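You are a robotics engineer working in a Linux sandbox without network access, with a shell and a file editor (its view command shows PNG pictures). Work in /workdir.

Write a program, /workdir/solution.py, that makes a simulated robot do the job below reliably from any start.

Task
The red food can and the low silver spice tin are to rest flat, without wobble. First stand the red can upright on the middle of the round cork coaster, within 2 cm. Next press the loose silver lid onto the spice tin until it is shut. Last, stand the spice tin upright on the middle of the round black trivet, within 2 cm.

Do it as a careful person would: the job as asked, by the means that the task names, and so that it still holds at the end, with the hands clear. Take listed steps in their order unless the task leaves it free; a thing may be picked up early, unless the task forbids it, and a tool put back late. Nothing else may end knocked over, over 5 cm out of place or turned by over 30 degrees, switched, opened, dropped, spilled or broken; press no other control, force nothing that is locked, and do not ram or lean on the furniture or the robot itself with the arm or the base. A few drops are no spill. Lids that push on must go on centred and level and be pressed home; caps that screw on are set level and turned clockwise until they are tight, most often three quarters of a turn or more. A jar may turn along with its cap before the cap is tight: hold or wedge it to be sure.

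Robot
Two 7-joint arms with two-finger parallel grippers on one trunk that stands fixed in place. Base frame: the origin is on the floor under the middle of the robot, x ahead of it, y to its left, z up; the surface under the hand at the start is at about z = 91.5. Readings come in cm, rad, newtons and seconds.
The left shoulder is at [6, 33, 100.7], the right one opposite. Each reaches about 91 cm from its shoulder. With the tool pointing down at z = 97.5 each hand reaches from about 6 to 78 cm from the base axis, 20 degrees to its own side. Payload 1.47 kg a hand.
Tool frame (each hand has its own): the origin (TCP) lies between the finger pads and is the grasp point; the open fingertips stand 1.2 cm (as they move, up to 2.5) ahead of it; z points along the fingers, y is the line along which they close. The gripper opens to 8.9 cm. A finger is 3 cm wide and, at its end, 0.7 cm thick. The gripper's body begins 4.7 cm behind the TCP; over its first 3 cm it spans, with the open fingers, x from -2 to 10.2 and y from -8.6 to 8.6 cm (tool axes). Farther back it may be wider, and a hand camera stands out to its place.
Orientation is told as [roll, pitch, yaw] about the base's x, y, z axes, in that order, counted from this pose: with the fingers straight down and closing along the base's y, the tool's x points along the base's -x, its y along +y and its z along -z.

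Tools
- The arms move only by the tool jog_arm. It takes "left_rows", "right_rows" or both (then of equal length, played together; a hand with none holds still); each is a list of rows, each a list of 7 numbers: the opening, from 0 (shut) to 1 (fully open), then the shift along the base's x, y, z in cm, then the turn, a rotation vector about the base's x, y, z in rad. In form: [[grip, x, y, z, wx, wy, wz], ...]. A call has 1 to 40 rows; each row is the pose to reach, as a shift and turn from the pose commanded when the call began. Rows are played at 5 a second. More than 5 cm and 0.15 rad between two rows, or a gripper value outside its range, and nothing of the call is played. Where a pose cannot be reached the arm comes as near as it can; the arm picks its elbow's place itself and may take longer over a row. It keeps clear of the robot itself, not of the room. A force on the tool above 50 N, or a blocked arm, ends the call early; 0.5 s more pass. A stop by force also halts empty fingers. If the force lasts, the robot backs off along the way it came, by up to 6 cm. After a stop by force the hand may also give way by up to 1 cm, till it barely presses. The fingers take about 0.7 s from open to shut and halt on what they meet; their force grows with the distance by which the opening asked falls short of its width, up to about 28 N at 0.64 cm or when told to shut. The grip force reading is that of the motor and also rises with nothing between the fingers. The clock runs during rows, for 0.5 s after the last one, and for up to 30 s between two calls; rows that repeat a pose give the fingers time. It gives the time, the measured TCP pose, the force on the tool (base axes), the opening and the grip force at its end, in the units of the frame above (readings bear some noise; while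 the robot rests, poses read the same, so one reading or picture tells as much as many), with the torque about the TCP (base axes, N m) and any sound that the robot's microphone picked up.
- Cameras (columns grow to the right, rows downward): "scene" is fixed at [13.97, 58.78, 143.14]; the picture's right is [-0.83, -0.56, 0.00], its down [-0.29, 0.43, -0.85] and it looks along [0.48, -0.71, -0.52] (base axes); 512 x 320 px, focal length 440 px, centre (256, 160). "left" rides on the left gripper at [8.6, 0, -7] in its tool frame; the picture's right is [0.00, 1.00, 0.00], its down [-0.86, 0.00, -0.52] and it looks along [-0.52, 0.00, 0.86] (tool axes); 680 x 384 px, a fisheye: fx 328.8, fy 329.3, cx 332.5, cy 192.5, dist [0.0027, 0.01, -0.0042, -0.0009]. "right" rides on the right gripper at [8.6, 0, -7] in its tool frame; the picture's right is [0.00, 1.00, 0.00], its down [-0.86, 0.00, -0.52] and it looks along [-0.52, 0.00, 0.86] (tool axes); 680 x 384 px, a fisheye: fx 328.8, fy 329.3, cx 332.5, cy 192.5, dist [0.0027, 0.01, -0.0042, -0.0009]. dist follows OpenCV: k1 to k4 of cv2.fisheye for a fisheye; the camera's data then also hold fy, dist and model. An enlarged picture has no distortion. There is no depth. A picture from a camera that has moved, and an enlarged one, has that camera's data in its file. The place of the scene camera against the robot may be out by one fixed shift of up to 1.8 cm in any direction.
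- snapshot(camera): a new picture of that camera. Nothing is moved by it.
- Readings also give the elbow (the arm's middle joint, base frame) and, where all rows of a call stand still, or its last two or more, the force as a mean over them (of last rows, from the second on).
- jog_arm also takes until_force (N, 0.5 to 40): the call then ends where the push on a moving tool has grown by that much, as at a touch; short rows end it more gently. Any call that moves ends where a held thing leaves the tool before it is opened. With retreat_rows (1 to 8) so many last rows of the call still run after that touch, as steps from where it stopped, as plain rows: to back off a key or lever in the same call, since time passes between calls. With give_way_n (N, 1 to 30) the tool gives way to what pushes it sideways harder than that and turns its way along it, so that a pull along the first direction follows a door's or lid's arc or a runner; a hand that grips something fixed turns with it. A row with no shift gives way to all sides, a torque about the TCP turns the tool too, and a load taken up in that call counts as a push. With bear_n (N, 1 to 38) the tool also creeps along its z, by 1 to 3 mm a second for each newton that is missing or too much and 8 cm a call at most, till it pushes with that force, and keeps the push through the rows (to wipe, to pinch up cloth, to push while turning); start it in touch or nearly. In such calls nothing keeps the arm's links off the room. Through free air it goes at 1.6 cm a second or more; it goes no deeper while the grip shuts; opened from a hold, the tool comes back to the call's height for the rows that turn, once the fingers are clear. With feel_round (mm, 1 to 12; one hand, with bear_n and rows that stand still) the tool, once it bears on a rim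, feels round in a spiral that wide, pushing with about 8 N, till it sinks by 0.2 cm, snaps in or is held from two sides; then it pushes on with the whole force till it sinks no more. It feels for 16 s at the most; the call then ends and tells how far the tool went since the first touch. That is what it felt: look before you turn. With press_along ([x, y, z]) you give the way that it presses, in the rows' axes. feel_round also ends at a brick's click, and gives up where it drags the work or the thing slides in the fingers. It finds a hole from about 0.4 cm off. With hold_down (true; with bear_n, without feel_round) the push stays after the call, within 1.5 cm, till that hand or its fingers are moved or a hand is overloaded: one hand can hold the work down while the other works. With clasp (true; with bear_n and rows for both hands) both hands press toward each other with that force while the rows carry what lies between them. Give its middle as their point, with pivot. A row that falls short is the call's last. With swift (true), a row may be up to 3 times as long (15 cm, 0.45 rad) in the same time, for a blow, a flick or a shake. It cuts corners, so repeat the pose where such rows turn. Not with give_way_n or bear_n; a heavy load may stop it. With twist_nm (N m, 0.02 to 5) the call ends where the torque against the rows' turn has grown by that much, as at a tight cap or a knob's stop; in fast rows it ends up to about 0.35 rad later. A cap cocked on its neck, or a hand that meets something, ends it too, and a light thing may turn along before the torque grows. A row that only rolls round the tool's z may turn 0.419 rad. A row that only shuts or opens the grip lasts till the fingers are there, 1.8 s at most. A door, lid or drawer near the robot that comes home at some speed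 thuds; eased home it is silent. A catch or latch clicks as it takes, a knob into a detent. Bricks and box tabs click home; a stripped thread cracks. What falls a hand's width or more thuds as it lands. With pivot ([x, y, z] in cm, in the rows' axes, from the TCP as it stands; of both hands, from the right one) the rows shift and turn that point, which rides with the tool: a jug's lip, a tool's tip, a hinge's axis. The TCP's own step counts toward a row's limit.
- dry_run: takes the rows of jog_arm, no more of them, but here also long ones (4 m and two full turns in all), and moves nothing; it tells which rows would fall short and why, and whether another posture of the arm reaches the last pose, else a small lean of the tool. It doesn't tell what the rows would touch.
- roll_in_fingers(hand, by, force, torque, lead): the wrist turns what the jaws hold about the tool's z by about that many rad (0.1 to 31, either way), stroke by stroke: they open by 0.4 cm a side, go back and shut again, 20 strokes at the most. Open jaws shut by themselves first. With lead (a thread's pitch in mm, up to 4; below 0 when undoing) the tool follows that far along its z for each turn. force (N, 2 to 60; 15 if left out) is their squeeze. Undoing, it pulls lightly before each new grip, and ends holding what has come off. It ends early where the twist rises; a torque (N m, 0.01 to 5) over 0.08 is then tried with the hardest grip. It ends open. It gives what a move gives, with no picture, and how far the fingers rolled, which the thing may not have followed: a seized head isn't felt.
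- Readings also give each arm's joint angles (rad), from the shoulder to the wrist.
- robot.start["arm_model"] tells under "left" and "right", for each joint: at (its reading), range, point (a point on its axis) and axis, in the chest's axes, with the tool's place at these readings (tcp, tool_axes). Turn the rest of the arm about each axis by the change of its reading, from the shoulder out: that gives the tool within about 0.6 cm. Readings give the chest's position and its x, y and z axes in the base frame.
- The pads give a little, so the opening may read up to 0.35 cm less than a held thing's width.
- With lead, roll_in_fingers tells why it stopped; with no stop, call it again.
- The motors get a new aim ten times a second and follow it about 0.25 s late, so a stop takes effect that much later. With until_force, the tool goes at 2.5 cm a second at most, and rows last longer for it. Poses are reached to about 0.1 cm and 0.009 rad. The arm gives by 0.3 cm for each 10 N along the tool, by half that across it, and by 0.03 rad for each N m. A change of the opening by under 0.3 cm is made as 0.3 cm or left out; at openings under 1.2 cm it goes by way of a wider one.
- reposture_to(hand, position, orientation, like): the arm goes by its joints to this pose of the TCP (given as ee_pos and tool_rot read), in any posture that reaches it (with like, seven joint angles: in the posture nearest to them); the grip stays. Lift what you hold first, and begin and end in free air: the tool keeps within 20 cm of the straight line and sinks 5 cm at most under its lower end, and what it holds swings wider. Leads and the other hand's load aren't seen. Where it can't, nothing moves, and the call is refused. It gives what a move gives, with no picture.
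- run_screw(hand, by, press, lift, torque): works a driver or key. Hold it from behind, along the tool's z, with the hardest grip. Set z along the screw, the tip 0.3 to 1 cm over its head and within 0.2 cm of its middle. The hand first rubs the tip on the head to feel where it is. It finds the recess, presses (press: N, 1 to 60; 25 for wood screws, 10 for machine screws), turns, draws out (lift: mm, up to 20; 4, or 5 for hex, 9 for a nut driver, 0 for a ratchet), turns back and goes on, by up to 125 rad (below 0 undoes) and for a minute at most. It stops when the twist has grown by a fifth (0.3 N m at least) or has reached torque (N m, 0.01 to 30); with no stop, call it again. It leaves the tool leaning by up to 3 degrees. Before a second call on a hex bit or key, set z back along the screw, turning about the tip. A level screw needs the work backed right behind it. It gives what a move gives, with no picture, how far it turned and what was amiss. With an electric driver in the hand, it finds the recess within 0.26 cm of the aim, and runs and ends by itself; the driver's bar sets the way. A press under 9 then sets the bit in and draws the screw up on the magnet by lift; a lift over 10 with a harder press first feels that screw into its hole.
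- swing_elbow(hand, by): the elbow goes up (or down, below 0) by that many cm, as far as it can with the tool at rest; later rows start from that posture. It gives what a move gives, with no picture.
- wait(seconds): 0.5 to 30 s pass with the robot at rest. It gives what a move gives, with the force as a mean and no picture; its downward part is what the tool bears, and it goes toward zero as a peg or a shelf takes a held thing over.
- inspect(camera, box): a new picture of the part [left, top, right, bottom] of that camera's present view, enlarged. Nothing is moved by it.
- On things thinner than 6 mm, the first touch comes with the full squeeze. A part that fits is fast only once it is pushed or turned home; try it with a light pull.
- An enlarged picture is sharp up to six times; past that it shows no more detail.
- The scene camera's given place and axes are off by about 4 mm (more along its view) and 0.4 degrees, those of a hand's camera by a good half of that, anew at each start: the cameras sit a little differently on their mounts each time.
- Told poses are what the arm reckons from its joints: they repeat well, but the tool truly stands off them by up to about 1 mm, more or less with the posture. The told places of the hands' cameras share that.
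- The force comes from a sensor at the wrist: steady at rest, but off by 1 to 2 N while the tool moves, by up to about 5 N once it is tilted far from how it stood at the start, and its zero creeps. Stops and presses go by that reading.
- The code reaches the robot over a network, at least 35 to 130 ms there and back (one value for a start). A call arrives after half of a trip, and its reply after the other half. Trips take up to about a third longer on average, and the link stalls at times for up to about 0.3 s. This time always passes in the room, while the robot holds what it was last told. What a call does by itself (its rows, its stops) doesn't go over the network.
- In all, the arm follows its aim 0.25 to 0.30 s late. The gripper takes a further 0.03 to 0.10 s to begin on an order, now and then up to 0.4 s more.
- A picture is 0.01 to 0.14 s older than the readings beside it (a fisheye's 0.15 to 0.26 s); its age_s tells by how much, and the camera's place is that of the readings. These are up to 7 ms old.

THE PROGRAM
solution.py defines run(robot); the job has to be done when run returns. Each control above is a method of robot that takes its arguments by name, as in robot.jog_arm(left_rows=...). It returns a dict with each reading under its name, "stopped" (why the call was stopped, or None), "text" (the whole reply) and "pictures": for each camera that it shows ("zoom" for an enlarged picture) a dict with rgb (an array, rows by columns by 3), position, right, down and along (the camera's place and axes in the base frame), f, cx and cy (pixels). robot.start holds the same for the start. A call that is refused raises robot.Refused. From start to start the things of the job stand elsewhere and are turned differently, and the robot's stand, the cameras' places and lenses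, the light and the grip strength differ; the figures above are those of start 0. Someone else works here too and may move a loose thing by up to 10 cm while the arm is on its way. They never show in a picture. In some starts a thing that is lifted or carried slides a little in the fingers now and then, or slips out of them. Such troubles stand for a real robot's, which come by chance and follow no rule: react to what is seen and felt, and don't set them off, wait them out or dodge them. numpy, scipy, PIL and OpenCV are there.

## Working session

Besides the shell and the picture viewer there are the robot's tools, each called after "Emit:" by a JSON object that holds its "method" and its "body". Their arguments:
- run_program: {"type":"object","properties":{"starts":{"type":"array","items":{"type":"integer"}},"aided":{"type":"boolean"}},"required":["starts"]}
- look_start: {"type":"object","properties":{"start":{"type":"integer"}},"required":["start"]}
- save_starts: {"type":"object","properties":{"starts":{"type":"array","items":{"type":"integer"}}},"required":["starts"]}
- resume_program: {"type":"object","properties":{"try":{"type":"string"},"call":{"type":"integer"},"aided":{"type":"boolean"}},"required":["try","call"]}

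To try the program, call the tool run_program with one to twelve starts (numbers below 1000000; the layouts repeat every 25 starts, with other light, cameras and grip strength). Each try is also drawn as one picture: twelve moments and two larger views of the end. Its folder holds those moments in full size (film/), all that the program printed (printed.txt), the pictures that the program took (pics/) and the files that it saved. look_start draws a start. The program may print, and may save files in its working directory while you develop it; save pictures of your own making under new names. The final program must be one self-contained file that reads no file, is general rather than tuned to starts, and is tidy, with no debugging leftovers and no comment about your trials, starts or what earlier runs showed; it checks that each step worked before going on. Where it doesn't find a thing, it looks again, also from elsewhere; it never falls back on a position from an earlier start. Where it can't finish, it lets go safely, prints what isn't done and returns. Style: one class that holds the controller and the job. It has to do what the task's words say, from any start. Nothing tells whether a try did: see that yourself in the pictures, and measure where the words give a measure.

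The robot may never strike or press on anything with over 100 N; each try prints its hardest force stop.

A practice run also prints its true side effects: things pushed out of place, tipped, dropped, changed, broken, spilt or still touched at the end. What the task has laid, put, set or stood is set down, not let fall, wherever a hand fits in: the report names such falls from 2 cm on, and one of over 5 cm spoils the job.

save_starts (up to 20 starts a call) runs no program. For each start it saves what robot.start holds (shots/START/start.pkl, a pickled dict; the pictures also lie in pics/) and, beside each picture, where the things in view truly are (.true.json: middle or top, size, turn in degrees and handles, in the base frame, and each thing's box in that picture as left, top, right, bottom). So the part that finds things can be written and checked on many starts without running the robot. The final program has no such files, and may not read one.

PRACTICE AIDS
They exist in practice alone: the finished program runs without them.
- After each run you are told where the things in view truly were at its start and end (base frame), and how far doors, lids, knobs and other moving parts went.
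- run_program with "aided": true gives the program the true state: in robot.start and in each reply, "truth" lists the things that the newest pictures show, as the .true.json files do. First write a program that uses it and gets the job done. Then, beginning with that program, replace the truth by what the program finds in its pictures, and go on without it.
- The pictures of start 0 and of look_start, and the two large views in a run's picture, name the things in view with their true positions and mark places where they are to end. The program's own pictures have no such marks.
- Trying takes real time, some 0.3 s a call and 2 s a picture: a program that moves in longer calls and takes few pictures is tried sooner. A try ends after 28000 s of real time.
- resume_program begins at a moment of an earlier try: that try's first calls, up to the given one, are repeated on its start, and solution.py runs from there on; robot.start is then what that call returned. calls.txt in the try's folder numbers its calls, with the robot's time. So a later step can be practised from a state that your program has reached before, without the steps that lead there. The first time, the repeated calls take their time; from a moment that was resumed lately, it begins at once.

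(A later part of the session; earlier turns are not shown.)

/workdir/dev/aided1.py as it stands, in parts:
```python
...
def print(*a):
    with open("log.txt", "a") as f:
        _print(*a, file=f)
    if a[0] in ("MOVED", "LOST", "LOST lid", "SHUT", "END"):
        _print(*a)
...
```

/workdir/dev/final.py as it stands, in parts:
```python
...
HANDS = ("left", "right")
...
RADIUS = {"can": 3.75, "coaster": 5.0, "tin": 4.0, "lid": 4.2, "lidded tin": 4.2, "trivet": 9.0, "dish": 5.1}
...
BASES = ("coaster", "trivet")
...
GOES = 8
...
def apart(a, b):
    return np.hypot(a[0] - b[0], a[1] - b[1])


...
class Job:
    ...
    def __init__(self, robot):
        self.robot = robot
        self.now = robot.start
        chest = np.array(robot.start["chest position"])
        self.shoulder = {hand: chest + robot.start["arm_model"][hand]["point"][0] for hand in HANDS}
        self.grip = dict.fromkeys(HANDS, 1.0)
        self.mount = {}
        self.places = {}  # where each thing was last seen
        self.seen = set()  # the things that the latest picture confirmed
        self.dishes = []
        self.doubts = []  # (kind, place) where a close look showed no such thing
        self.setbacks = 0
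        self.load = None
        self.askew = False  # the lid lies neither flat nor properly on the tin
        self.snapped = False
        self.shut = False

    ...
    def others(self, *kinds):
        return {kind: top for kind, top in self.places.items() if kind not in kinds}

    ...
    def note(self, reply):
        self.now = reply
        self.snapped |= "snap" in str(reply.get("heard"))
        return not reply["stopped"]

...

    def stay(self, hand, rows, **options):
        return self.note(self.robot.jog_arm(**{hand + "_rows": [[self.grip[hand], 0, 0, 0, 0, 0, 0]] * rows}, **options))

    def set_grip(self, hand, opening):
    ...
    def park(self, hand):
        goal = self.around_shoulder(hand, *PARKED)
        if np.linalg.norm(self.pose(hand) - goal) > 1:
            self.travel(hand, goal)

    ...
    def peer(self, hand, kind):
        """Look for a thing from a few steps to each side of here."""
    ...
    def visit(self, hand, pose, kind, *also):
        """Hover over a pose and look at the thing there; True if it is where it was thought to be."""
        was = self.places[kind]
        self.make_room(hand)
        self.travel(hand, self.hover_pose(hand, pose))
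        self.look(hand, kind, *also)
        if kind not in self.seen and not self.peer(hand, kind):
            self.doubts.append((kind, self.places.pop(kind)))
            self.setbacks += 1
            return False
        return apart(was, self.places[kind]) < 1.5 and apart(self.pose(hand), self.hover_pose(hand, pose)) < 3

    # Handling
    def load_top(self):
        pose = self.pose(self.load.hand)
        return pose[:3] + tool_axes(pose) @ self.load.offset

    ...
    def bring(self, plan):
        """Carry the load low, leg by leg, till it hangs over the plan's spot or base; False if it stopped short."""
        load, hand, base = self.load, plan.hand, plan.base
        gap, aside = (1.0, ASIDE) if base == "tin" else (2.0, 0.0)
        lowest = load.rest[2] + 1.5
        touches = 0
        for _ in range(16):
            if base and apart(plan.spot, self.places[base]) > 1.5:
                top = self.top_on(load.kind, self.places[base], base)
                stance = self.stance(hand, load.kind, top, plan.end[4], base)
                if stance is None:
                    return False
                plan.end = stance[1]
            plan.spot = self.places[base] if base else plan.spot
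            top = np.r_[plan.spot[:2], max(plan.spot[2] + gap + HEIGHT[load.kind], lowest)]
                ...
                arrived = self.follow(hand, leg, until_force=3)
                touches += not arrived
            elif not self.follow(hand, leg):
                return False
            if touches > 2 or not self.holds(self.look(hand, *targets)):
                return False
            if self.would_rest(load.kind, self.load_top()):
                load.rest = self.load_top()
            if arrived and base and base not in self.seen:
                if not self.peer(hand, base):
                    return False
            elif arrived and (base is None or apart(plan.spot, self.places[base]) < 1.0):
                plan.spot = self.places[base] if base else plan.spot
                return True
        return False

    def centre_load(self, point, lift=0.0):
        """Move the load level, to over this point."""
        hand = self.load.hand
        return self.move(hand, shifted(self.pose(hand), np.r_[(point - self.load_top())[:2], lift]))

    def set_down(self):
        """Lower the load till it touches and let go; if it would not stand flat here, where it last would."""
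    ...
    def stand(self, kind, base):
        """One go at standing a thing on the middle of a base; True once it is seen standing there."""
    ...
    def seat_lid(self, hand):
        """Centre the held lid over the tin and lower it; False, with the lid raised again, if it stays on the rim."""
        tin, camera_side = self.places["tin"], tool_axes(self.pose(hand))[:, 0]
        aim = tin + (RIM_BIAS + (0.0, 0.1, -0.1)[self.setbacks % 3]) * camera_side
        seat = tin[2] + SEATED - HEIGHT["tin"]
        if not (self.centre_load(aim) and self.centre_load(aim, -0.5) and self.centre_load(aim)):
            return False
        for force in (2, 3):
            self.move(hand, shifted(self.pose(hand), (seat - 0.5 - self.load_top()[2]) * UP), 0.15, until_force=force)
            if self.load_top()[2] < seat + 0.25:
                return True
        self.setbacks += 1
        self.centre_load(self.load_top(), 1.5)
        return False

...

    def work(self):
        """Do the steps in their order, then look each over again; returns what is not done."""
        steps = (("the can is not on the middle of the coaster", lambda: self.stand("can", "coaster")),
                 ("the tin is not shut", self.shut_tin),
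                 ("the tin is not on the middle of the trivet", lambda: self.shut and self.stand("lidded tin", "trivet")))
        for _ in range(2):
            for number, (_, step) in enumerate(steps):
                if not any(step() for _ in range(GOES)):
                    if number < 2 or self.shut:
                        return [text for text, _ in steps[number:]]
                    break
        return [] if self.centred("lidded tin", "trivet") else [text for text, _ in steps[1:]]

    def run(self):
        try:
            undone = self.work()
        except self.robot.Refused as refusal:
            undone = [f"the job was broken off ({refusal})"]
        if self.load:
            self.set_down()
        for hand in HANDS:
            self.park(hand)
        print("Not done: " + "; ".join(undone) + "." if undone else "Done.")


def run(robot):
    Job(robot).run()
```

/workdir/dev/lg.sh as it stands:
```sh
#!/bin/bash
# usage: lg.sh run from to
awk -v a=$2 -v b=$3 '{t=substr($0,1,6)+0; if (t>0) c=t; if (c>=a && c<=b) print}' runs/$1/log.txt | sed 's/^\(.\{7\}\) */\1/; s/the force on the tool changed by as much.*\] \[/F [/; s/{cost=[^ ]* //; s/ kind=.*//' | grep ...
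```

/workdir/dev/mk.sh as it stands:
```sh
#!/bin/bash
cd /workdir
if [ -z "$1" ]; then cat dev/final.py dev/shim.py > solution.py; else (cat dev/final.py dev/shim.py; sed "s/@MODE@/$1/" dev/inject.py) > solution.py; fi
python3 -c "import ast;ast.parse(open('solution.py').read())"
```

```bash
cd /workdir && dev/lg.sh 018_start350 75 108 | head -60; echo -----; dev/lg.sh 018_start366 83 118 | head -60;  echo -----; dev/lg.sh 018_start354 125 145 | head -40
```

```text
  75.4 @ MOVED can [54.04, 17.69, 103.3] to [56.45, 9.29, 102.5]
  75.4 > visit left [54.0, 17.75, 100.5, 2.83, 0.0] can
  77.5 # 16 left [53.99, 17.74, 110.3, 2.84, 0.0] 8.88 [0.5, 0.3, 0.0]
       . measure can [56.85, 9.28, 103.3] = ([56.47, 9.28, 102.5],0.97)
  77.5 < look left can = view {can:[56.47, 9.28, 102.5] coaster:[53.25, 20.0, 92.3]}
  77.5 < visit = False 
  77.5 < pick = False 
  77.5 < stand = False 
  77.5 > stand can coaster
  77.5 < plan can [53.25, 20.0, 92.3] coaster = hand=left start=[56.47, 9.28, 99.7, 2.7, 0.0] end=[53.25, 20.0, 100.5, 2.87, 0.0]
  77.5 > visit left [53.25, 20.0, 100.5, 2.87, 0.0] coaster
  80.0 # 17 left [53.26, 20.02, 105.98, 2.87, -0.0] 8.88 [0.3, 0.5, 0.1]
       . measure can [56.87, 9.71, 103.3] = ([56.45, 9.26, 102.5],1.00)
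  80.0 < look left coaster = view {can:[56.47, 9.28, 102.5] coaster:[53.25, 20.0, 92.3]}
  80.0 < visit = True 
  80.0 > pick hand=left start=[56.47, 9.28, 99.7, 2.7, 0.0] end=[53.25, 20.0, 100.5, 2.87, 0.0]
  80.0 > visit left [56.47, 9.28, 99.7, 2.7, 0.0] can
  83.0 # 18 left [56.48, 9.26, 109.51, 2.7, 0.0] 8.88 [0.5, 0.4, 0.2]
       . measure can [56.92, 9.07, 103.3] = ([56.47, 9.29, 102.5],0.91)
       . measure tin [65.17, 15.53, 97.9] = ([65.09, 16.45, 96.1],0.93)
  83.0 < look left can = view {can:[56.47, 9.29, 102.5] tin:[65.25, 16.5, 96.1]}
  83.0 < visit = True 
  85.6 # 19 left [56.44, 9.31, 105.47, 2.7, -0.0] 8.88 [0.4, 0.5, 0.1]
       . measure can [56.47, 9.29, 102.5] = ([56.14, 9.15, 102.5],0.25)
  85.6 < reach_for left can 2.70 0.00 = False 
  87.9 < pick = False 
  87.9 < stand = False 
  87.9 > stand can coaster
  87.9 < plan can [53.25, 20.0, 92.3] coaster = hand=left start=[56.47, 9.29, 99.7, 3.4, 0.0] end=[53.25, 20.0, 100.5, 3.57, 0.0]
  87.9 > visit left [53.25, 20.0, 100.5, 3.57, 0.0] coaster
  91.6 # 20 left [53.19, 20.03, 105.95, 3.57, 0.0] 8.88 [0.6, 0.5, 0.0]
       . measure lid [63.6, 4.93, 94.5] = ([64.04, 3.16, 92.7],1.00)
  91.6 < look left coaster = view {coaster:[53.25, 20.25, 92.3] lid:[64.05, 3.05, 92.7]}
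  91.6 < visit = True 
  91.6 > pick hand=left start=[56.47, 9.29, 99.7, 3.4, 0.0] end=[53.25, 20.0, 100.5, 3.57, 0.0]
  91.6 > visit left [56.47, 9.29, 99.7, 3.4, 0.0] can
  94.6 # 21 left [56.48, 9.25, 109.51, 3.4, 0.0] 8.88 [0.4, 0.7, -0.1]
       . measure can [48.94, 5.65, 103.3] = ([48.33, 5.17, 102.5],0.96)
       . measure lid [64.15, 3.74, 94.5] = ([64.09, 3.03, 92.7],0.99)
  94.6 < look left can = view {can:[48.33, 5.17, 102.5] coaster:[53.25, 20.25, 92.3] lid:[64.05, 3.05, 92.7]}
  94.6 < visit = False 
  94.6 < pick = False 
  94.6 < stand = False 
  94.6 > stand can coaster
  94.6 < plan can [53.25, 20.25, 92.3] coaster = hand=left start=[48.33, 5.17, 99.7, 3.26, 0.0] end=[53.25, 20.25, 100.5, 3.58, 0.0]
  94.6 > visit left [53.25, 20.25, 100.5, 3.58, 0.0] coaster
  97.7 # 22 left [53.3, 20.29, 105.98, 3.58, 0.0] 8.88 [0.4, 0.6, 0.2]
       . measure lid [63.83, 4.97, 94.5] = ([64.05, 3.12, 92.7],0.95)
  97.7 < look left coaster = view {coaster:[53.25, 20.0, 92.3] lid:[64.05, 3.05, 92.7]}
  97.7 < visit = True 
  97.7 > pick hand=left start=[48.33, 5.17, 99.7, 3.26, 0.0] end=[53.25, 20.25, 100.5, 3.58, 0.0]
  97.7 > visit left [48.33, 5.17, 99.7, 3.26, 0.0] can
 100.9 # 23 left [48.31, 5.12, 109.51, 3.26, -0.0] 8.88 [0.4, 0.4, 0.3]
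       . measure can [48.59, 5.46, 103.3] = ([48.27, 5.13, 102.5],0.97)
 100.9 < look left can = view {can:[48.27, 5.13, 102.5] coaster:[53.25, 20.0, 92.3]}
 100.9 < visit = True 
 103.5 # 24 left [48.27, 5.13, 105.53, 3.26, 0.0] 8.88 [0.3, 0.5, -0.1]
       . measure can [48.27, 5.13, 102.5] = ([48.22, 5.14, 102.5],1.00)
 107.5 < reach_for left can 3.26 0.00 = True 
-----
  83.8 @ MOVED can [49.01, 17.67, 103.3] to [45.61, 10.0, 102.5]
  83.8 > visit left [48.99, 17.69, 100.5, 2.8, 0.0] can
  86.0 # 18 left [49.02, 17.61, 110.28, 2.8, -0.0] 8.88 [0.4, -0.2, -0.1]
       . measure can [46.14, 10.43, 103.3] = ([45.7, 10.06, 102.5],0.99)
  86.0 < look left can = view {coaster:[48.23, 19.94, 92.3] can:[45.7, 10.06, 102.5]}
  86.0 < visit = False 
  86.0 < pick = False 
  86.0 < stand = False 
  86.0 > stand can coaster
  86.0 < plan can [48.23, 19.94, 92.3] coaster = hand=left start=[45.7, 10.06, 99.7, 2.62, 0.0] end=[48.23, 19.94, 100.5, 2.84, 0.0]
  86.0 > visit left [48.23, 19.94, 100.5, 2.84, 0.0] coaster
  88.8 # 19 left [48.17, 19.99, 106.01, 2.84, -0.0] 8.88 [0.3, -0.1, 0.2]
       . measure can [46.28, 10.18, 103.3] = ([45.6, 10.03, 102.5],1.00)
  88.8 < look left coaster = view {coaster:[48.23, 19.94, 92.3] can:[45.7, 10.06, 102.5]}
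  88.8 < visit = True 
  88.8 > pick hand=left start=[45.7, 10.06, 99.7, 2.62, 0.0] end=[48.23, 19.94, 100.5, 2.84, 0.0]
  88.8 > visit left [45.7, 10.06, 99.7, 2.62, 0.0] can
  92.0 # 20 left [45.73, 10.01, 109.53, 2.62, 0.0] 8.88 [0.1, -0.1, 0.2]
       . measure can [46.13, 9.83, 103.3] = ([45.62, 10.04, 102.5],0.89)
  92.0 < look left can = view {coaster:[48.23, 19.94, 92.3] can:[45.62, 10.04, 102.5]}
  92.0 < visit = True 
  94.9 # 21 left [45.63, 10.04, 105.53, 2.62, 0.0] 8.88 [0.4, -0.2, 0.1]
       . measure can [45.62, 10.04, 102.5] = ([44.85, 10.92, 102.5],0.23)
  94.9 < reach_for left can 2.62 0.00 = False 
  97.6 < pick = False 
  97.6 < stand = False 
  97.6 > stand can coaster
  97.6 < plan can [48.23, 19.94, 92.3] coaster = hand=left start=[45.62, 10.04, 99.7, 3.31, 0.0] end=[48.23, 19.94, 100.5, 3.54, 0.0]
  97.6 > visit left [48.23, 19.94, 100.5, 3.54, 0.0] coaster
 101.5 # 22 left [48.28, 20.02, 106.07, 3.54, 0.0] 8.88 [0.2, 0.0, 0.3]
       . measure lid [58.61, 4.9, 94.5] = ([59.0, 3.16, 92.7],0.97)
 101.5 < look left coaster = view {lid:[59.05, 3.05, 92.7] coaster:[48.23, 20.19, 92.3]}
 101.5 < visit = True 
 101.5 > pick hand=left start=[45.62, 10.04, 99.7, 3.31, 0.0] end=[48.23, 19.94, 100.5, 3.54, 0.0]
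 101.5 > visit left [45.62, 10.04, 99.7, 3.31, 0.0] can
 104.7 # 23 left [45.62, 10.01, 109.46, 3.32, 0.0] 8.88 [0.3, -0.5, 0.5]
       . measure can [40.68, 12.02, 103.3] = ([40.07, 11.86, 102.5],1.00)
 104.7 < look left can = view {coaster:[48.23, 20.19, 92.3] can:[40.07, 11.86, 102.5]}
 104.7 < visit = False 
 104.7 < pick = False 
 104.7 < stand = False 
 104.7 > stand can coaster
 104.7 < plan can [48.23, 20.19, 92.3] coaster = hand=left start=[40.07, 11.86, 99.7, 3.28, 0.0] end=[48.23, 20.19, 100.5, 3.55, 0.0]
 104.7 > visit left [48.23, 20.19, 100.5, 3.55, 0.0] coaster
 107.8 # 24 left [48.21, 20.26, 106.01, 3.54, 0.0] 8.88 [0.0, -0.1, 0.1]
       . measure lid [58.6, 4.93, 94.5] = ([58.99, 3.18, 92.7],0.95)
 107.8 < look left coaster = view {lid:[59.05, 3.05, 92.7] coaster:[48.23, 20.19, 92.3]}
 107.8 < visit = True 
 107.8 > pick hand=left start=[40.07, 11.86, 99.7, 3.28, 0.0] end=[48.23, 20.19, 100.5, 3.55, 0.0]
 107.8 > visit left [40.07, 11.86, 99.7, 3.28, 0.0] can
 111.1 # 25 left [40.11, 11.79, 109.45, 3.29, -0.0] 8.88 [0.1, 0.1, 0.2]
       . measure can [40.32, 12.18, 103.3] = ([40.0, 11.84, 102.5],0.95)
 111.1 < look left can = view {can:[40.0, 11.84, 102.5]}
 111.1 < visit = True 
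 113.9 # 26 left [39.91, 11.8, 105.52, 3.29, 0.0] 8.88 [0.1, 0.0, 0.2]
       . measure can [40.0, 11.84, 102.5] = ([39.97, 11.81, 102.5],0.99)
-----
 125.8 @ MOVED can [54.01, 22.72, 103.3] to [51.78, 14.73, 102.5]
 125.8 > visit left [54.0, 22.5, 100.5, 2.93, 0.0] can
 127.9 # 24 left [54.02, 22.42, 110.35, 2.92, 0.0] 8.88 [-0.5, 0.3, 0.0]
       . measure can [52.33, 14.8, 103.3] = ([51.85, 14.78, 102.5],0.95)
 127.9 < look left can = view {can:[51.85, 14.78, 102.5] coaster:[53.25, 25.0, 92.3]}
 127.9 < visit = False 
 127.9 < pick = False 
 127.9 < stand = False 
 127.9 > stand can coaster
 127.9 < plan can [53.25, 25.0, 92.3] coaster = hand=left start=[51.85, 14.78, 99.7, 2.76, 0.0] end=[53.25, 25.0, 100.5, 2.97, 0.0]
 127.9 > visit left [53.25, 25.0, 100.5, 2.97, 0.0] coaster
 130.6 # 25 left [53.24, 25.08, 105.98, 2.97, -0.0] 8.88 [-0.2, 0.1, 0.0]
       . measure can [52.37, 15.0, 103.3] = ([51.81, 14.79, 102.5],1.00)
 130.6 < look left coaster = view {can:[51.85, 14.78, 102.5] coaster:[53.25, 25.0, 92.3]}
 130.6 < visit = True 
 130.6 > pick hand=left start=[51.85, 14.78, 99.7, 2.76, 0.0] end=[53.25, 25.0, 100.5, 2.97, 0.0]
 130.6 > visit left [51.85, 14.78, 99.7, 2.76, 0.0] can
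 133.3 # 26 left [51.89, 14.73, 109.51, 2.77, -0.0] 8.88 [-0.2, 0.1, 0.2]
       . measure can [45.95, 13.19, 103.3] = ([45.41, 13.06, 102.5],1.00)
 133.3 < look left can = view {can:[45.41, 13.06, 102.5] coaster:[53.25, 25.0, 92.3]}
 133.3 < visit = False 
 133.3 < pick = False 
 133.3 < stand = False 
 133.3 > stand can coaster
 133.3 < plan can [53.25, 25.0, 92.3] coaster = hand=left start=[45.41, 13.06, 99.7, 2.67, 0.0] end=[53.25, 25.0, 100.5, 2.97, 0.0]
 133.3 > visit left [53.25, 25.0, 100.5, 2.97, 0.0] coaster
 136.2 # 27 left [53.2, 25.0, 106.01, 2.98, 0.0] 8.88 [-0.3, 0.2, 0.0]
 136.2 < look left coaster = view {coaster:[53.25, 25.0, 92.3]}
 136.2 < visit = True 
 136.2 > pick hand=left start=[45.41, 13.06, 99.7, 2.67, 0.0] end=[53.25, 25.0, 100.5, 2.97, 0.0]
 136.2 > visit left [45.41, 13.06, 99.7, 2.67, 0.0] can
 139.3 # 28 left [45.44, 13.08, 109.51, 2.67, 0.0] 8.88 [-0.2, 0.2, 0.2]
       . measure can [45.37, 12.85, 103.3] = ([45.27, 13.06, 102.5],0.99)
 139.3 < look left can = view {can:[45.27, 13.06, 102.5] coaster:[53.25, 25.0, 92.3]}
 139.3 < visit = True 
 141.9 # 29 left [45.33, 13.04, 105.51, 2.67, 0.0] 8.88 [-0.3, 0.2, 0.1]
       . measure can [45.27, 13.06, 102.5] = ([45.28, 13.05, 102.5],0.88)
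```

```bash
cd /workdir && python3 - <<'E'
s=open('dev/final.py').read()
old="""            if arrived and base and base not in self.seen:
                if not self.peer(hand, base):
                    return False
"""
new="""            if arrived and base and base not in self.seen and not seen_from_aside:
                seen_from_aside = self.peer(hand, base)
                if not seen_from_aside:
                    return False
"""
assert old in s
s=s.replace(old,new)
old="""        touches = 0
"""
new="""        touches, seen_from_aside = 0, False
"""
assert old in s
s=s.replace(old,new)
open('dev/final.py','w').write(s)
E
cat > dev/seats.py <<'E'
import glob,re,numpy as np
for f in sorted(glob.glob('runs/*/log.txt')):
    L=open(f).read().split('\n')
    for i,l in enumerate(L):
        if l[7:].strip().startswith('> seat_lid'):
            j=next(k for k in range(i,len(L)) if '< seat_lid' in L[k] or k==len(L)-1)
            seg='\n'.join(L[i:j+1])
            if '@ DROP' in seg: continue
            z=[float(x) for x in re.findall(r'\(\[[-\d.]+, [-\d.]+, ([\d.]+)\]',seg)]
            b=max(k for k in range(i) if '> bring' in L[k])
            pre=L[b:i]
            offs=[re.search(r'\[(.*)\]',x)[1] for x in pre if '< holds' in x]
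            tin=[re.search(r'= (.*)',x)[1] for x in pre if '. measure tin' in x][-1:]
            lid=[re.search(r'= (.*)',x)[1] for x in pre if '. measure lid' in x][-1:]
            shot=[x for x in pre if x[7:].strip().startswith('#')][-1][7:].strip()
            print(f.split('/')[1],'OK  ' if 'True' in L[j] else 'FAIL',z,offs[-1],tin,lid,shot[:60])
E
python3 dev/seats.py | cut -c1-230
```

```text
011_start202 OK   [96.97] -0.02, 0.04, 0.47 ['([58.55, -0.56, 96.1],0.94)'] ['([54.82, 1.77, 98.29],0.77)'] # 30 left [54.89, 1.81, 98.76, 2.58, 0.0] 8.44
011_start203 FAIL [97.58, 97.58] -0.02, 0.01, 0.48 ['([56.75, -2.62, 96.1],0.95)'] ['([53.01, -0.13, 98.24],0.55)'] # 29 left [53.1, -0.09, 98.72, 2.53, 0.0] 8.4
011_start203 OK   [97.31, 97.07] -0.05, 0.01, 0.55 ['([56.76, -2.67, 96.1],0.84)'] ['([52.36, -3.06, 98.29],0.77)'] # 38 left [52.43, -3.05, 98.84, 3.23, 0.0] 8.44
012_start204 OK   [96.98] -0.06, 0.02, 0.5 ['([65.58, 18.5, 96.1],0.73)'] ['([61.09, 18.78, 98.24],0.72)'] # 23 left [61.22, 18.79, 98.74, 3.08, -0.0] 8.25
012_start205 OK   [96.93] 0.01, 0.02, 0.44 ['([59.0, 0.44, 96.1],0.71)'] ['([55.17, 2.72, 98.28],0.77)'] # 30 left [55.22, 2.77, 98.72, 2.59, 0.0] 8.32
012_start206 OK   [97.0] -0.04, 0.02, 0.53 ['([59.8, 0.21, 96.1],0.93)'] ['([55.96, 2.51, 98.33],0.76)'] # 30 left [56.02, 2.53, 98.86, 2.6, 0.0] 8.44
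012_start207 OK   [96.92] -0.01, -0.03, 0.44 ['([57.44, -2.97, 96.1],0.95)'] ['([53.93, -0.34, 98.21],0.47)'] # 29 left [53.78, -0.42, 98.65, 2.54, 0.0] 8.4
012_start208 OK   [96.98] -0.02, 0.0, 0.5 ['([32.36, 50.87, 96.1],0.81)'] ['([29.1, 48.73, 99.01],0.96)'] # 23 left [29.11, 48.74, 99.51, 3.74, -0.0] 8.37
012_start209 OK   [96.96] 0.04, 0.0, 0.5 ['([62.52, -9.84, 96.1],0.75)'] ['([58.3, -11.58, 98.32],0.83)'] # 31 right [58.26, -11.59, 98.82, -2.75, 0.0] 8.45
012_start210 OK   [96.88] -0.02, 0.03, 0.4 ['([62.75, -5.34, 96.1],0.69)'] ['([58.77, -7.24, 98.28],0.85)'] # 24 right [58.79, -7.19, 98.68, -2.68, 0.0] 8.43
012_start211 OK   [96.94] 0.03, 0.0, 0.46 ['([59.03, 0.17, 96.1],1.00)'] ['([55.16, 2.52, 98.28],0.81)'] # 30 left [55.22, 2.58, 98.74, 2.59, -0.0] 8.32
012_start212 OK   [96.94] 0.02, 0.02, 0.45 ['([55.91, -2.61, 96.1],0.59)'] ['([52.25, -0.03, 98.3],0.54)'] # 23 left [52.32, 0.04, 98.75, 2.53, 0.0] 8.29
012_start213 OK   [97.0] -0.05, 0.03, 0.51 ['([56.18, -3.21, 96.1],0.75)'] ['([52.54, -0.7, 98.27],0.58)'] # 39 left [52.6, -0.67, 98.78, 2.52, -0.0] 8.28
012_start214 OK   [96.94] 0.04, 0.02, 0.46 ['([56.43, -3.09, 96.1],0.94)'] ['([52.88, -0.46, 98.34],0.59)'] # 31 left [52.86, -0.37, 98.8, 2.52, 0.0] 8.44
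012_start215 OK   [96.98] -0.07, 0.03, 0.45 ['([57.99, -2.28, 96.1],0.98)'] ['([54.24, 0.23, 98.34],0.63)'] # 23 left [54.36, 0.23, 98.79, 2.55, 0.0] 8.44
013_start216 OK   [96.96] -0.01, 0.01, 0.45 ['([62.82, -8.38, 96.1],0.78)'] ['([58.77, -10.26, 98.29],0.87)'] # 30 right [58.76, -10.22, 98.74, -2.74, -0.0] 8.44
013_start217 OK   [96.95] -0.01, -0.01, 0.46 ['([64.48, -8.73, 96.1],0.68)'] ['([60.38, -10.49, 98.21],0.81)'] # 35 right [60.37, -10.46, 98.67, -2.75, 0.0] 8.35
013_start218 OK   [96.96] 0.03, -0.02, 0.47 ['([56.43, -4.12, 96.1],0.95)'] ['([53.04, -1.36, 98.34],0.50)'] # 29 left [52.91, -1.39, 98.81, 2.51, -0.0] 8.44
013_start219 OK   [97.0] -0.09, 0.04, 0.52 ['([58.51, -0.57, 96.1],0.75)'] ['([54.77, 1.77, 98.3],0.74)'] # 30 left [54.88, 1.78, 98.82, 2.58, 0.0] 8.44
013_start220 OK   [96.92] 0.03, 0.02, 0.46 ['([54.54, -5.47, 96.1],0.99)'] ['([51.17, -2.69, 98.33],0.56)'] # 30 left [51.07, -2.66, 98.79, 2.47, 0.0] 8.41
013_start221 OK   [96.93] 0.05, -0.02, 0.43 ['([67.67, -7.58, 96.1],0.78)'] ['([63.62, -9.19, 98.26],0.80)'] # 23 right [63.52, -9.2, 98.69, -2.74, 0.0] 8.4
013_start222 OK   [96.98] 0.01, 0.01, 0.49 ['([57.0, -3.13, 96.1],0.97)'] ['([53.42, -0.6, 98.31],0.72)'] # 30 left [53.42, -0.53, 98.8, 2.52, 0.0] 8.42
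013_start223 OK   [97.05] 0.06, 0.02, 0.53 ['([56.34, -2.1, 96.1],0.95)'] ['([52.59, 0.41, 98.36],0.49)'] # 31 left [52.61, 0.5, 98.89, 2.53, 0.0] 8.44
013_start224 OK   [97.01] -0.06, 0.04, 0.5 ['([50.24, 14.35, 96.1],0.86)'] ['([46.07, 16.17, 98.31],0.78)'] # 37 left [46.14, 16.17, 98.81, 2.74, -0.0] 8.4
013_start225 OK   [96.95] -0.05, 0.02, 0.47 ['([64.87, 16.29, 96.1],0.61)'] ['([61.86, 19.47, 98.29],0.82)'] # 23 left [61.84, 19.47, 98.76, 2.34, -0.0] 8.44
013_start226 OK   [97.09] -0.01, -0.01, 0.42 ['([56.55, -12.55, 96.1],0.78)'] ['([52.54, -14.18, 98.31],0.84)'] # 24 right [52.5, -14.2, 98.73, -2.75, 0.0] 8.45
013_start228 OK   [96.98] 0.02, 0.02, 0.51 ['([56.81, -2.53, 96.1],0.61)'] ['([53.09, -0.03, 98.32],0.50)'] # 30 left [53.11, 0.05, 98.83, 2.54, 0.0] 8.44
014_start301 OK   [96.93] -0.03, 0.01, 0.44 ['([56.57, -12.77, 96.1],0.79)'] ['([52.6, -14.43, 98.34],0.91)'] # 34 right [52.56, -14.44, 98.78, -2.76, -0.0] 8.44
014_start302 OK   [97.01] -0.06, -0.01, 0.52 ['([58.34, -0.22, 96.1],0.97)'] ['([54.55, 2.14, 98.34],0.69)'] # 36 left [54.66, 2.12, 98.86, 2.58, 0.0] 8.4
014_start303 OK   [96.91] 0.04, -0.01, 0.43 ['([56.2, -2.91, 96.1],0.71)'] ['([52.37, -5.25, 98.32],0.80)'] # 40 right [52.36, -5.28, 98.75, -2.6, -0.0] 8.35
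014_start304 OK   [96.98] -0.14, 0.0, 0.48 ['([65.63, 18.59, 96.1],0.81)'] ['([61.34, 18.85, 98.25],0.82)'] # 32 left [61.5, 18.85, 98.73, 3.08, 0.0] 8.24
015_start310 OK   [96.93] -0.0, 0.01, 0.43 ['([62.67, -5.26, 96.1],0.79)'] ['([58.75, -7.19, 98.26],0.78)'] # 31 right [58.75, -7.2, 98.69, -2.69, -0.0] 8.31 [0.0, 0.0,
015_start310 FAIL [97.72, 97.4] -0.03, 0.01, 0.49 ['([62.63, -5.33, 96.1],0.79)'] ['([58.29, -4.18, 98.34],0.94)'] # 49 right [58.31, -4.16, 98.83, -3.39, 0.0] 8.43 [-0.1, 0.2
015_start310 OK   [97.74, 96.96] -0.12, -0.03, 0.5 ['([62.57, -5.25, 96.1],0.79)'] ['([58.63, -7.3, 98.37],0.78)'] # 58 right [58.78, -7.23, 98.87, -2.68, -0.0] 8.28 [0.2, 0.1
015_start312 OK   [96.98] -0.03, 0.02, 0.47 ['([55.95, -2.6, 96.1],0.84)'] ['([52.23, -4.88, 98.28],0.65)'] # 31 right [52.21, -4.89, 98.75, -2.6, 0.0] 8.25 [0.0, 0.4, 
015_start321 OK   [96.95] 0.03, 0.04, 0.48 ['([67.78, -7.55, 96.1],0.84)'] ['([63.72, -9.29, 98.28],0.90)'] # 31 right [63.64, -9.29, 98.76, -2.75, 0.0] 8.32 [0.0, 0.3,
015_start321 OK   [96.96] -0.02, 0.03, 0.5 ['([67.71, -7.4, 96.1],0.65)'] ['([63.43, -6.1, 98.33],0.88)'] # 50 right [63.53, -6.06, 98.83, -3.45, -0.0] 8.35 [0.0, 0.4
016_start300 OK   [96.92] -0.05, -0.01, 0.43 ['([54.78, -5.66, 96.1],0.85)'] ['([50.39, -5.7, 98.28],0.76)'] # 46 left [50.45, -5.72, 98.71, 3.18, 0.01] 8.45 [0.0, 0.0, 
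016_start307 OK   [96.94] -0.02, 0.02, 0.45 ['([57.45, -2.69, 96.1],0.77)'] ['([53.1, -2.03, 98.3],0.85)'] # 45 right [53.14, -1.99, 98.75, -3.31, -0.0] 8.44 [0.1, 0.0
016_start307 OK   [96.96] 0.02, 0.01, 0.44 ['([57.51, -2.65, 96.1],0.67)'] ['([56.28, 1.67, 98.32],0.73)'] # 63 left [56.28, 1.69, 98.76, 1.84, -0.0] 8.32 [-0.3, 0.3, 
016_start308 OK   [96.95] 0.0, 0.0, 0.49 ['([32.31, 50.79, 96.1],0.58)'] ['([31.19, 46.66, 98.31],0.82)'] # 39 left [31.14, 46.61, 98.8, 4.44, 0.0] 8.28 [-0.1, 0.8, -
016_start310 FAIL [97.73, 97.62] -0.06, 0.01, 0.43 ['([62.7, -5.18, 96.1],0.73)'] ['([58.78, -7.18, 98.28],0.79)'] # 31 right [58.83, -7.15, 98.71, -2.68, 0.0] 8.4 [-0.2, 0.0,
016_start310 OK   [96.93] -0.04, 0.01, 0.44 ['([62.74, -5.25, 96.1],0.79)'] ['([58.37, -4.17, 98.32],0.97)'] # 40 right [58.4, -4.15, 98.76, -3.38, -0.0] 8.28 [0.0, -0.1
016_start310 FAIL [97.68, 97.64] -0.06, -0.01, 0.37 ['([62.77, -5.16, 96.1],0.85)'] ['([58.74, -7.18, 98.28],0.81)'] # 58 right [58.83, -7.13, 98.65, -2.68, -0.0] 8.25 [0.1, 0.1
016_start310 OK   [96.98] -0.01, 0.0, 0.52 ['([62.75, -5.23, 96.1],0.68)'] ['([58.74, -7.16, 98.34],0.82)'] # 67 right [58.75, -7.16, 98.86, -2.69, 0.0] 8.4 [0.0, 0.1, 
016_start312 FAIL [97.72, 97.64] -0.08, -0.02, 0.42 ['([55.99, -2.71, 96.1],0.97)'] ['([52.35, -0.19, 98.29],0.60)'] # 31 left [52.47, -0.21, 98.71, 2.52, 0.0] 8.44 [0.0, -0.2, 
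016_start312 OK   [96.96] -0.01, -0.01, 0.46 ['([55.94, -2.69, 96.1],0.72)'] ['([51.61, -2.98, 98.24],0.66)'] # 40 left [51.65, -2.98, 98.7, 3.22, -0.0] 8.36 [-0.3, 0.4, 
016_start313 OK   [96.98] -0.09, -0.01, 0.53 ['([57.33, -3.61, 96.1],0.90)'] ['([52.96, -4.0, 98.35],0.83)'] # 45 left [53.06, -3.99, 98.88, 3.22, -0.0] 8.44 [-0.5, -0.3
016_start313 OK   [96.96] 0.0, -0.01, 0.47 ['([57.34, -3.61, 96.1],1.00)'] ['([56.17, 0.77, 98.31],0.62)'] # 63 left [56.2, 0.77, 98.78, 1.83, 0.0] 8.44 [-0.4, -0.5, -
016_start314 OK   [96.97] -0.06, 0.02, 0.44 ['([56.53, -2.95, 96.1],0.66)'] ['([52.29, -2.18, 98.28],0.85)'] # 54 right [52.35, -2.2, 98.72, -3.31, 0.0] 8.35 [0.0, 0.0, 
016_start315 OK   [97.09] 0.0, -0.01, 0.46 ['([57.97, -2.42, 96.1],0.69)'] ['([53.64, -2.79, 98.28],0.75)'] # 39 left [53.63, -2.8, 98.74, 3.25, -0.0] 8.36 [-0.2, 0.5, 
017_start330 OK   [97.01] -0.03, 0.04, 0.56 ['([63.43, 3.45, 96.1],0.95)'] ['([59.49, 5.51, 98.3],0.68)'] # 36 left [59.56, 5.56, 98.86, 2.67, 0.0] 8.44 [0.0, 0.2, -0
017_start331 OK   [96.98] -0.1, 0.03, 0.51 ['([59.71, 0.23, 96.1],0.93)'] ['([55.86, 2.58, 98.3],0.79)'] # 37 left [56.0, 2.59, 98.81, 2.6, 0.0] 8.4 [-0.4, -0.4, -0.
017_start334 OK   [96.94] 0.04, -0.03, 0.45 ['([63.82, -8.33, 96.1],0.79)'] ['([59.69, -10.17, 98.31],0.81)'] # 38 right [59.68, -10.18, 98.76, -2.73, -0.0] 8.35 [-0.3, 0
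017_start336 FAIL [97.52, 97.4] 0.01, -0.01, 0.48 ['([63.28, 3.3, 96.1],0.80)'] ['([58.9, 2.47, 98.3],0.74)'] # 45 left [58.91, 2.46, 98.78, 3.36, 0.0] 8.43 [0.5, 0.3, 0.
017_start336 OK   [96.9] -0.05, -0.01, 0.46 ['([63.28, 3.34, 96.1],1.00)'] ['([61.54, 7.47, 98.3],0.61)'] # 54 left [61.57, 7.43, 98.76, 1.96, 0.0] 8.4 [0.5, -0.2, 0.
017_start341 OK   [96.93] -0.06, -0.04, 0.45 ['([61.26, -9.93, 96.1],0.81)'] ['([57.15, -11.68, 98.28],0.86)'] # 39 right [57.27, -11.68, 98.73, -2.74, -0.0] 8.44 [-0.1, 0
017_start342 FAIL [97.37, 97.37] 0.05, 0.02, 0.5 ['([64.31, -8.75, 96.1],0.89)'] ['([60.07, -7.33, 98.3],0.92)'] # 47 right [60.03, -7.29, 98.8, -3.44, -0.0] 8.31 [0.1, 0.0,
017_start342 OK   [96.94] 0.05, -0.01, 0.46 ['([64.25, -8.74, 96.1],0.81)'] ['([61.5, -12.25, 98.26],0.76)'] # 56 right [61.48, -12.3, 98.72, -2.22, 0.0] 8.39 [-0.1, 0.1
017_start344 OK   [96.92] -0.02, 0.02, 0.46 ['([58.85, -0.26, 96.1],1.00)'] ['([55.04, 2.15, 98.28],0.72)'] # 39 left [55.11, 2.18, 98.74, 2.58, 0.0] 8.31 [-0.1, -0.1, 
017_start347 OK   [96.92] -0.0, 0.01, 0.43 ['([57.07, -2.8, 96.1],0.95)'] ['([53.37, -0.12, 98.3],0.61)'] # 37 left [53.44, -0.11, 98.73, 2.53, -0.0] 8.44 [0.0, 0.2, 
018_start350 FAIL [97.31, 97.31] -0.02, -0.03, 0.48 ['([69.67, 24.1, 96.1],0.89)'] ['([65.92, 21.76, 98.32],0.91)'] # 48 left [65.98, 21.73, 98.8, 3.7, -0.0] 8.45 [0.6, 0.4, 0.
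018_start350 OK   [97.72, 96.93] -0.03, -0.01, 0.45 ['([69.63, 24.05, 96.1],0.97)'] ['([66.64, 27.39, 98.32],0.82)'] # 57 left [66.66, 27.35, 98.77, 2.31, 0.0] 8.4 [0.7, 0.8, 0.
018_start352 OK   [96.96] -0.02, 0.03, 0.5 ['([58.57, -0.31, 96.1],0.83)'] ['([54.74, 2.13, 98.3],0.75)'] # 67 left [54.79, 2.16, 98.8, 2.58, 0.0] 8.45 [-0.2, 0.2, 0.
018_start354 OK   [96.97] 0.0, 0.05, 0.52 ['([65.66, 18.58, 96.1],0.61)'] ['([61.22, 18.93, 98.28],0.70)'] # 51 left [61.21, 18.98, 98.8, 3.08, 0.0] 8.28 [-0.3, 0.0, 0
018_start358 OK   [96.97] 0.03, 0.02, 0.47 ['([30.22, 57.04, 96.1],0.66)'] ['([31.42, 52.62, 98.33],0.76)'] # 50 left [31.38, 52.6, 98.8, 4.97, 0.0] 8.27 [0.1, 0.3, -0.
018_start360 OK   [96.95] -0.02, 0.02, 0.44 ['([62.68, -5.19, 96.1],0.83)'] ['([58.65, -7.22, 98.31],0.88)'] # 27 right [58.7, -7.17, 98.75, -2.68, 0.0] 8.4 [-0.5, -0.1,
018_start363 OK   [97.01] -0.09, 0.03, 0.48 ['([57.84, -3.08, 96.1],0.82)'] ['([54.19, -0.48, 98.31],0.56)'] # 70 left [54.31, -0.46, 98.79, 2.54, -0.0] 8.36 [0.1, -0.8,
018_start366 OK   [97.8, 96.99] 0.02, -0.0, 0.54 ['([58.18, -0.92, 96.1],0.98)'] ['([56.84, 3.41, 98.23],0.67)'] # 65 left [56.84, 3.41, 98.77, 1.87, 0.0] 8.44 [0.1, -0.4, -
018_start371 OK   [97.0] -0.05, 0.01, 0.53 ['([46.76, 10.37, 96.1],0.88)'] ['([47.66, 6.1, 98.34],0.77)'] # 38 left [47.66, 6.11, 98.87, 4.9, -0.0] 8.45 [-0.1, -0.2, 
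```

```bash
cd /workdir && python3 - <<'E'
s=open('dev/final.py').read()
def rep(a,b):
    global s
    assert s.count(a)==1,a
    s=s.replace(a,b)
rep("""        self.setbacks = 0
""","""        self.setbacks = 0  # each one varies the next grasp
        self.misses = 0  # each time the lid stays on the rim varies the next aim
""")
rep("(0.0, 0.1, -0.1)[self.setbacks % 3]","(0.0, 0.1, -0.1)[self.misses % 3]")
rep("""        self.setbacks += 1
        self.centre_load(self.load_top(), 1.5)
""","""        self.setbacks += 1
        self.misses += 1
        self.centre_load(self.load_top(), 1.5)
""")
open('dev/final.py','w').write(s)
E
awk 'length>120{print FILENAME":"FNR": "length": "$0}' dev/final.py
python3 -m pyflakes dev/final.py 2>&1 | head; python3 - <<'E'
import ast,re
s=open('/workdir/dev/final.py').read()
t=ast.parse(s)
names=set()
for n in ast.walk(t):
    if isinstance(n,(ast.FunctionDef,ast.ClassDef)): names.add(n.name)
    if isinstance(n,ast.alias): names.add(n.asname or n.name)
    if isinstance(n,ast.Name) and isinstance(n.ctx,ast.Store): names.add(n.id)
    if isinstance(n,ast.Attribute) and isinstance(n.ctx,ast.Store): names.add(n.attr)
for n in sorted(names):
    if len(re.findall(r'\b'+n+r'\b',s))<2: print('once:',n)
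E
```

```text
dev/final.py:578: 121:         return self.note(self.robot.jog_arm(**{hand + "_rows": [[self.grip[hand], 0, 0, 0, 0, 0, 0]] * rows}, **options))
dev/final.py:803: 124:         return all(apart(point, top) > RADIUS[name] + RADIUS[kind] or name in BASES and apart(point, top) < RADIUS[name] - 2
dev/final.py:1039: 122:                  ("the tin is not on the middle of the trivet", lambda: self.shut and self.stand("lidded tin", "trivet")))
python3.13: No module named pyflakes
once: __init__
```

```bash
cd /workdir && python3 - <<'E'
s=open('dev/final.py').read()
def rep(a,b):
    global s
    assert s.count(a)==1,a
    s=s.replace(a,b)
rep('''    def stay(self, hand, rows, **options):
        return self.note(self.robot.jog_arm(**{hand + "_rows": [[self.grip[hand], 0, 0, 0, 0, 0, 0]] * rows}, **options))
''','''    def stay(self, hand, count, **options):
        rows = [[self.grip[hand], 0, 0, 0, 0, 0, 0]] * count
        return self.note(self.robot.jog_arm(**{hand + "_rows": rows}, **options))
''')
rep('''        return all(apart(point, top) > RADIUS[name] + RADIUS[kind] or name in BASES and apart(point, top) < RADIUS[name] - 2
                   for name, top in self.others(kind).items())
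''','''        gaps = {name: apart(point, top) - RADIUS[name] for name, top in self.others(kind).items()}
        return all(gap > RADIUS[kind] or (name in BASES and gap < -2) for name, gap in gaps.items())
''')
a=s.index('    def work(self):'); b=s.index('\n\ndef run(robot):')
s=s[:a]+'''    def run(self):
        """Do the steps in their order, look each over again, clear the hands and report."""
        steps = {"the can is not on the middle of the coaster": lambda: self.stand("can", "coaster"),
                 "the tin is not shut": self.shut_tin,
                 "the tin is not on the middle of the trivet": lambda: self.shut and self.stand("lidded tin", "trivet")}
        done = dict.fromkeys(steps, False)
        try:
            for _ in range(2):
                for text, step in steps.items():
                    done[text] = any(step() for _ in range(GOES))
                    if not done[text]:
                        break
        except self.robot.Refused as refusal:
            print(f"The job was broken off: {refusal}")
        if self.load:
            self.set_down()
        for hand in HANDS:
            self.park(hand)
        undone = [text for text in steps if not done[text]]
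        print("Not done: " + "; ".join(undone) + "." if undone else "Done.")
'''+s[b:]
open('dev/final.py','w').write(s)
E
awk 'length>120{print FILENAME":"FNR": "length": "$0}' dev/final.py; tail -32 dev/final.py; dev/mk.sh; grep -c MODE solution.py
```

```text
        if self.askew:
            self.lay_lid_flat()
        elif self.known() and "lid" in self.places:
            self.put_lid_on()
        if "lidded tin" in self.places and not self.shut:
            self.press_lid()
        return self.shut

    def run(self):
        """Do the steps in their order, look each over again, clear the hands and report."""
        steps = {"the can is not on the middle of the coaster": lambda: self.stand("can", "coaster"),
                 "the tin is not shut": self.shut_tin,
                 "the tin is not on the middle of the trivet": lambda: self.shut and self.stand("lidded tin", "trivet")}
        done = dict.fromkeys(steps, False)
        try:
            for _ in range(2):
                for text, step in steps.items():
                    done[text] = any(step() for _ in range(GOES))
                    if not done[text]:
                        break
        except self.robot.Refused as refusal:
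            print(f"The job was broken off: {refusal}")
        if self.load:
            self.set_down()
        for hand in HANDS:
            self.park(hand)
        undone = [text for text in steps if not done[text]]
        print("Not done: " + "; ".join(undone) + "." if undone else "Done.")


def run(robot):
    Job(robot).run()
0
```

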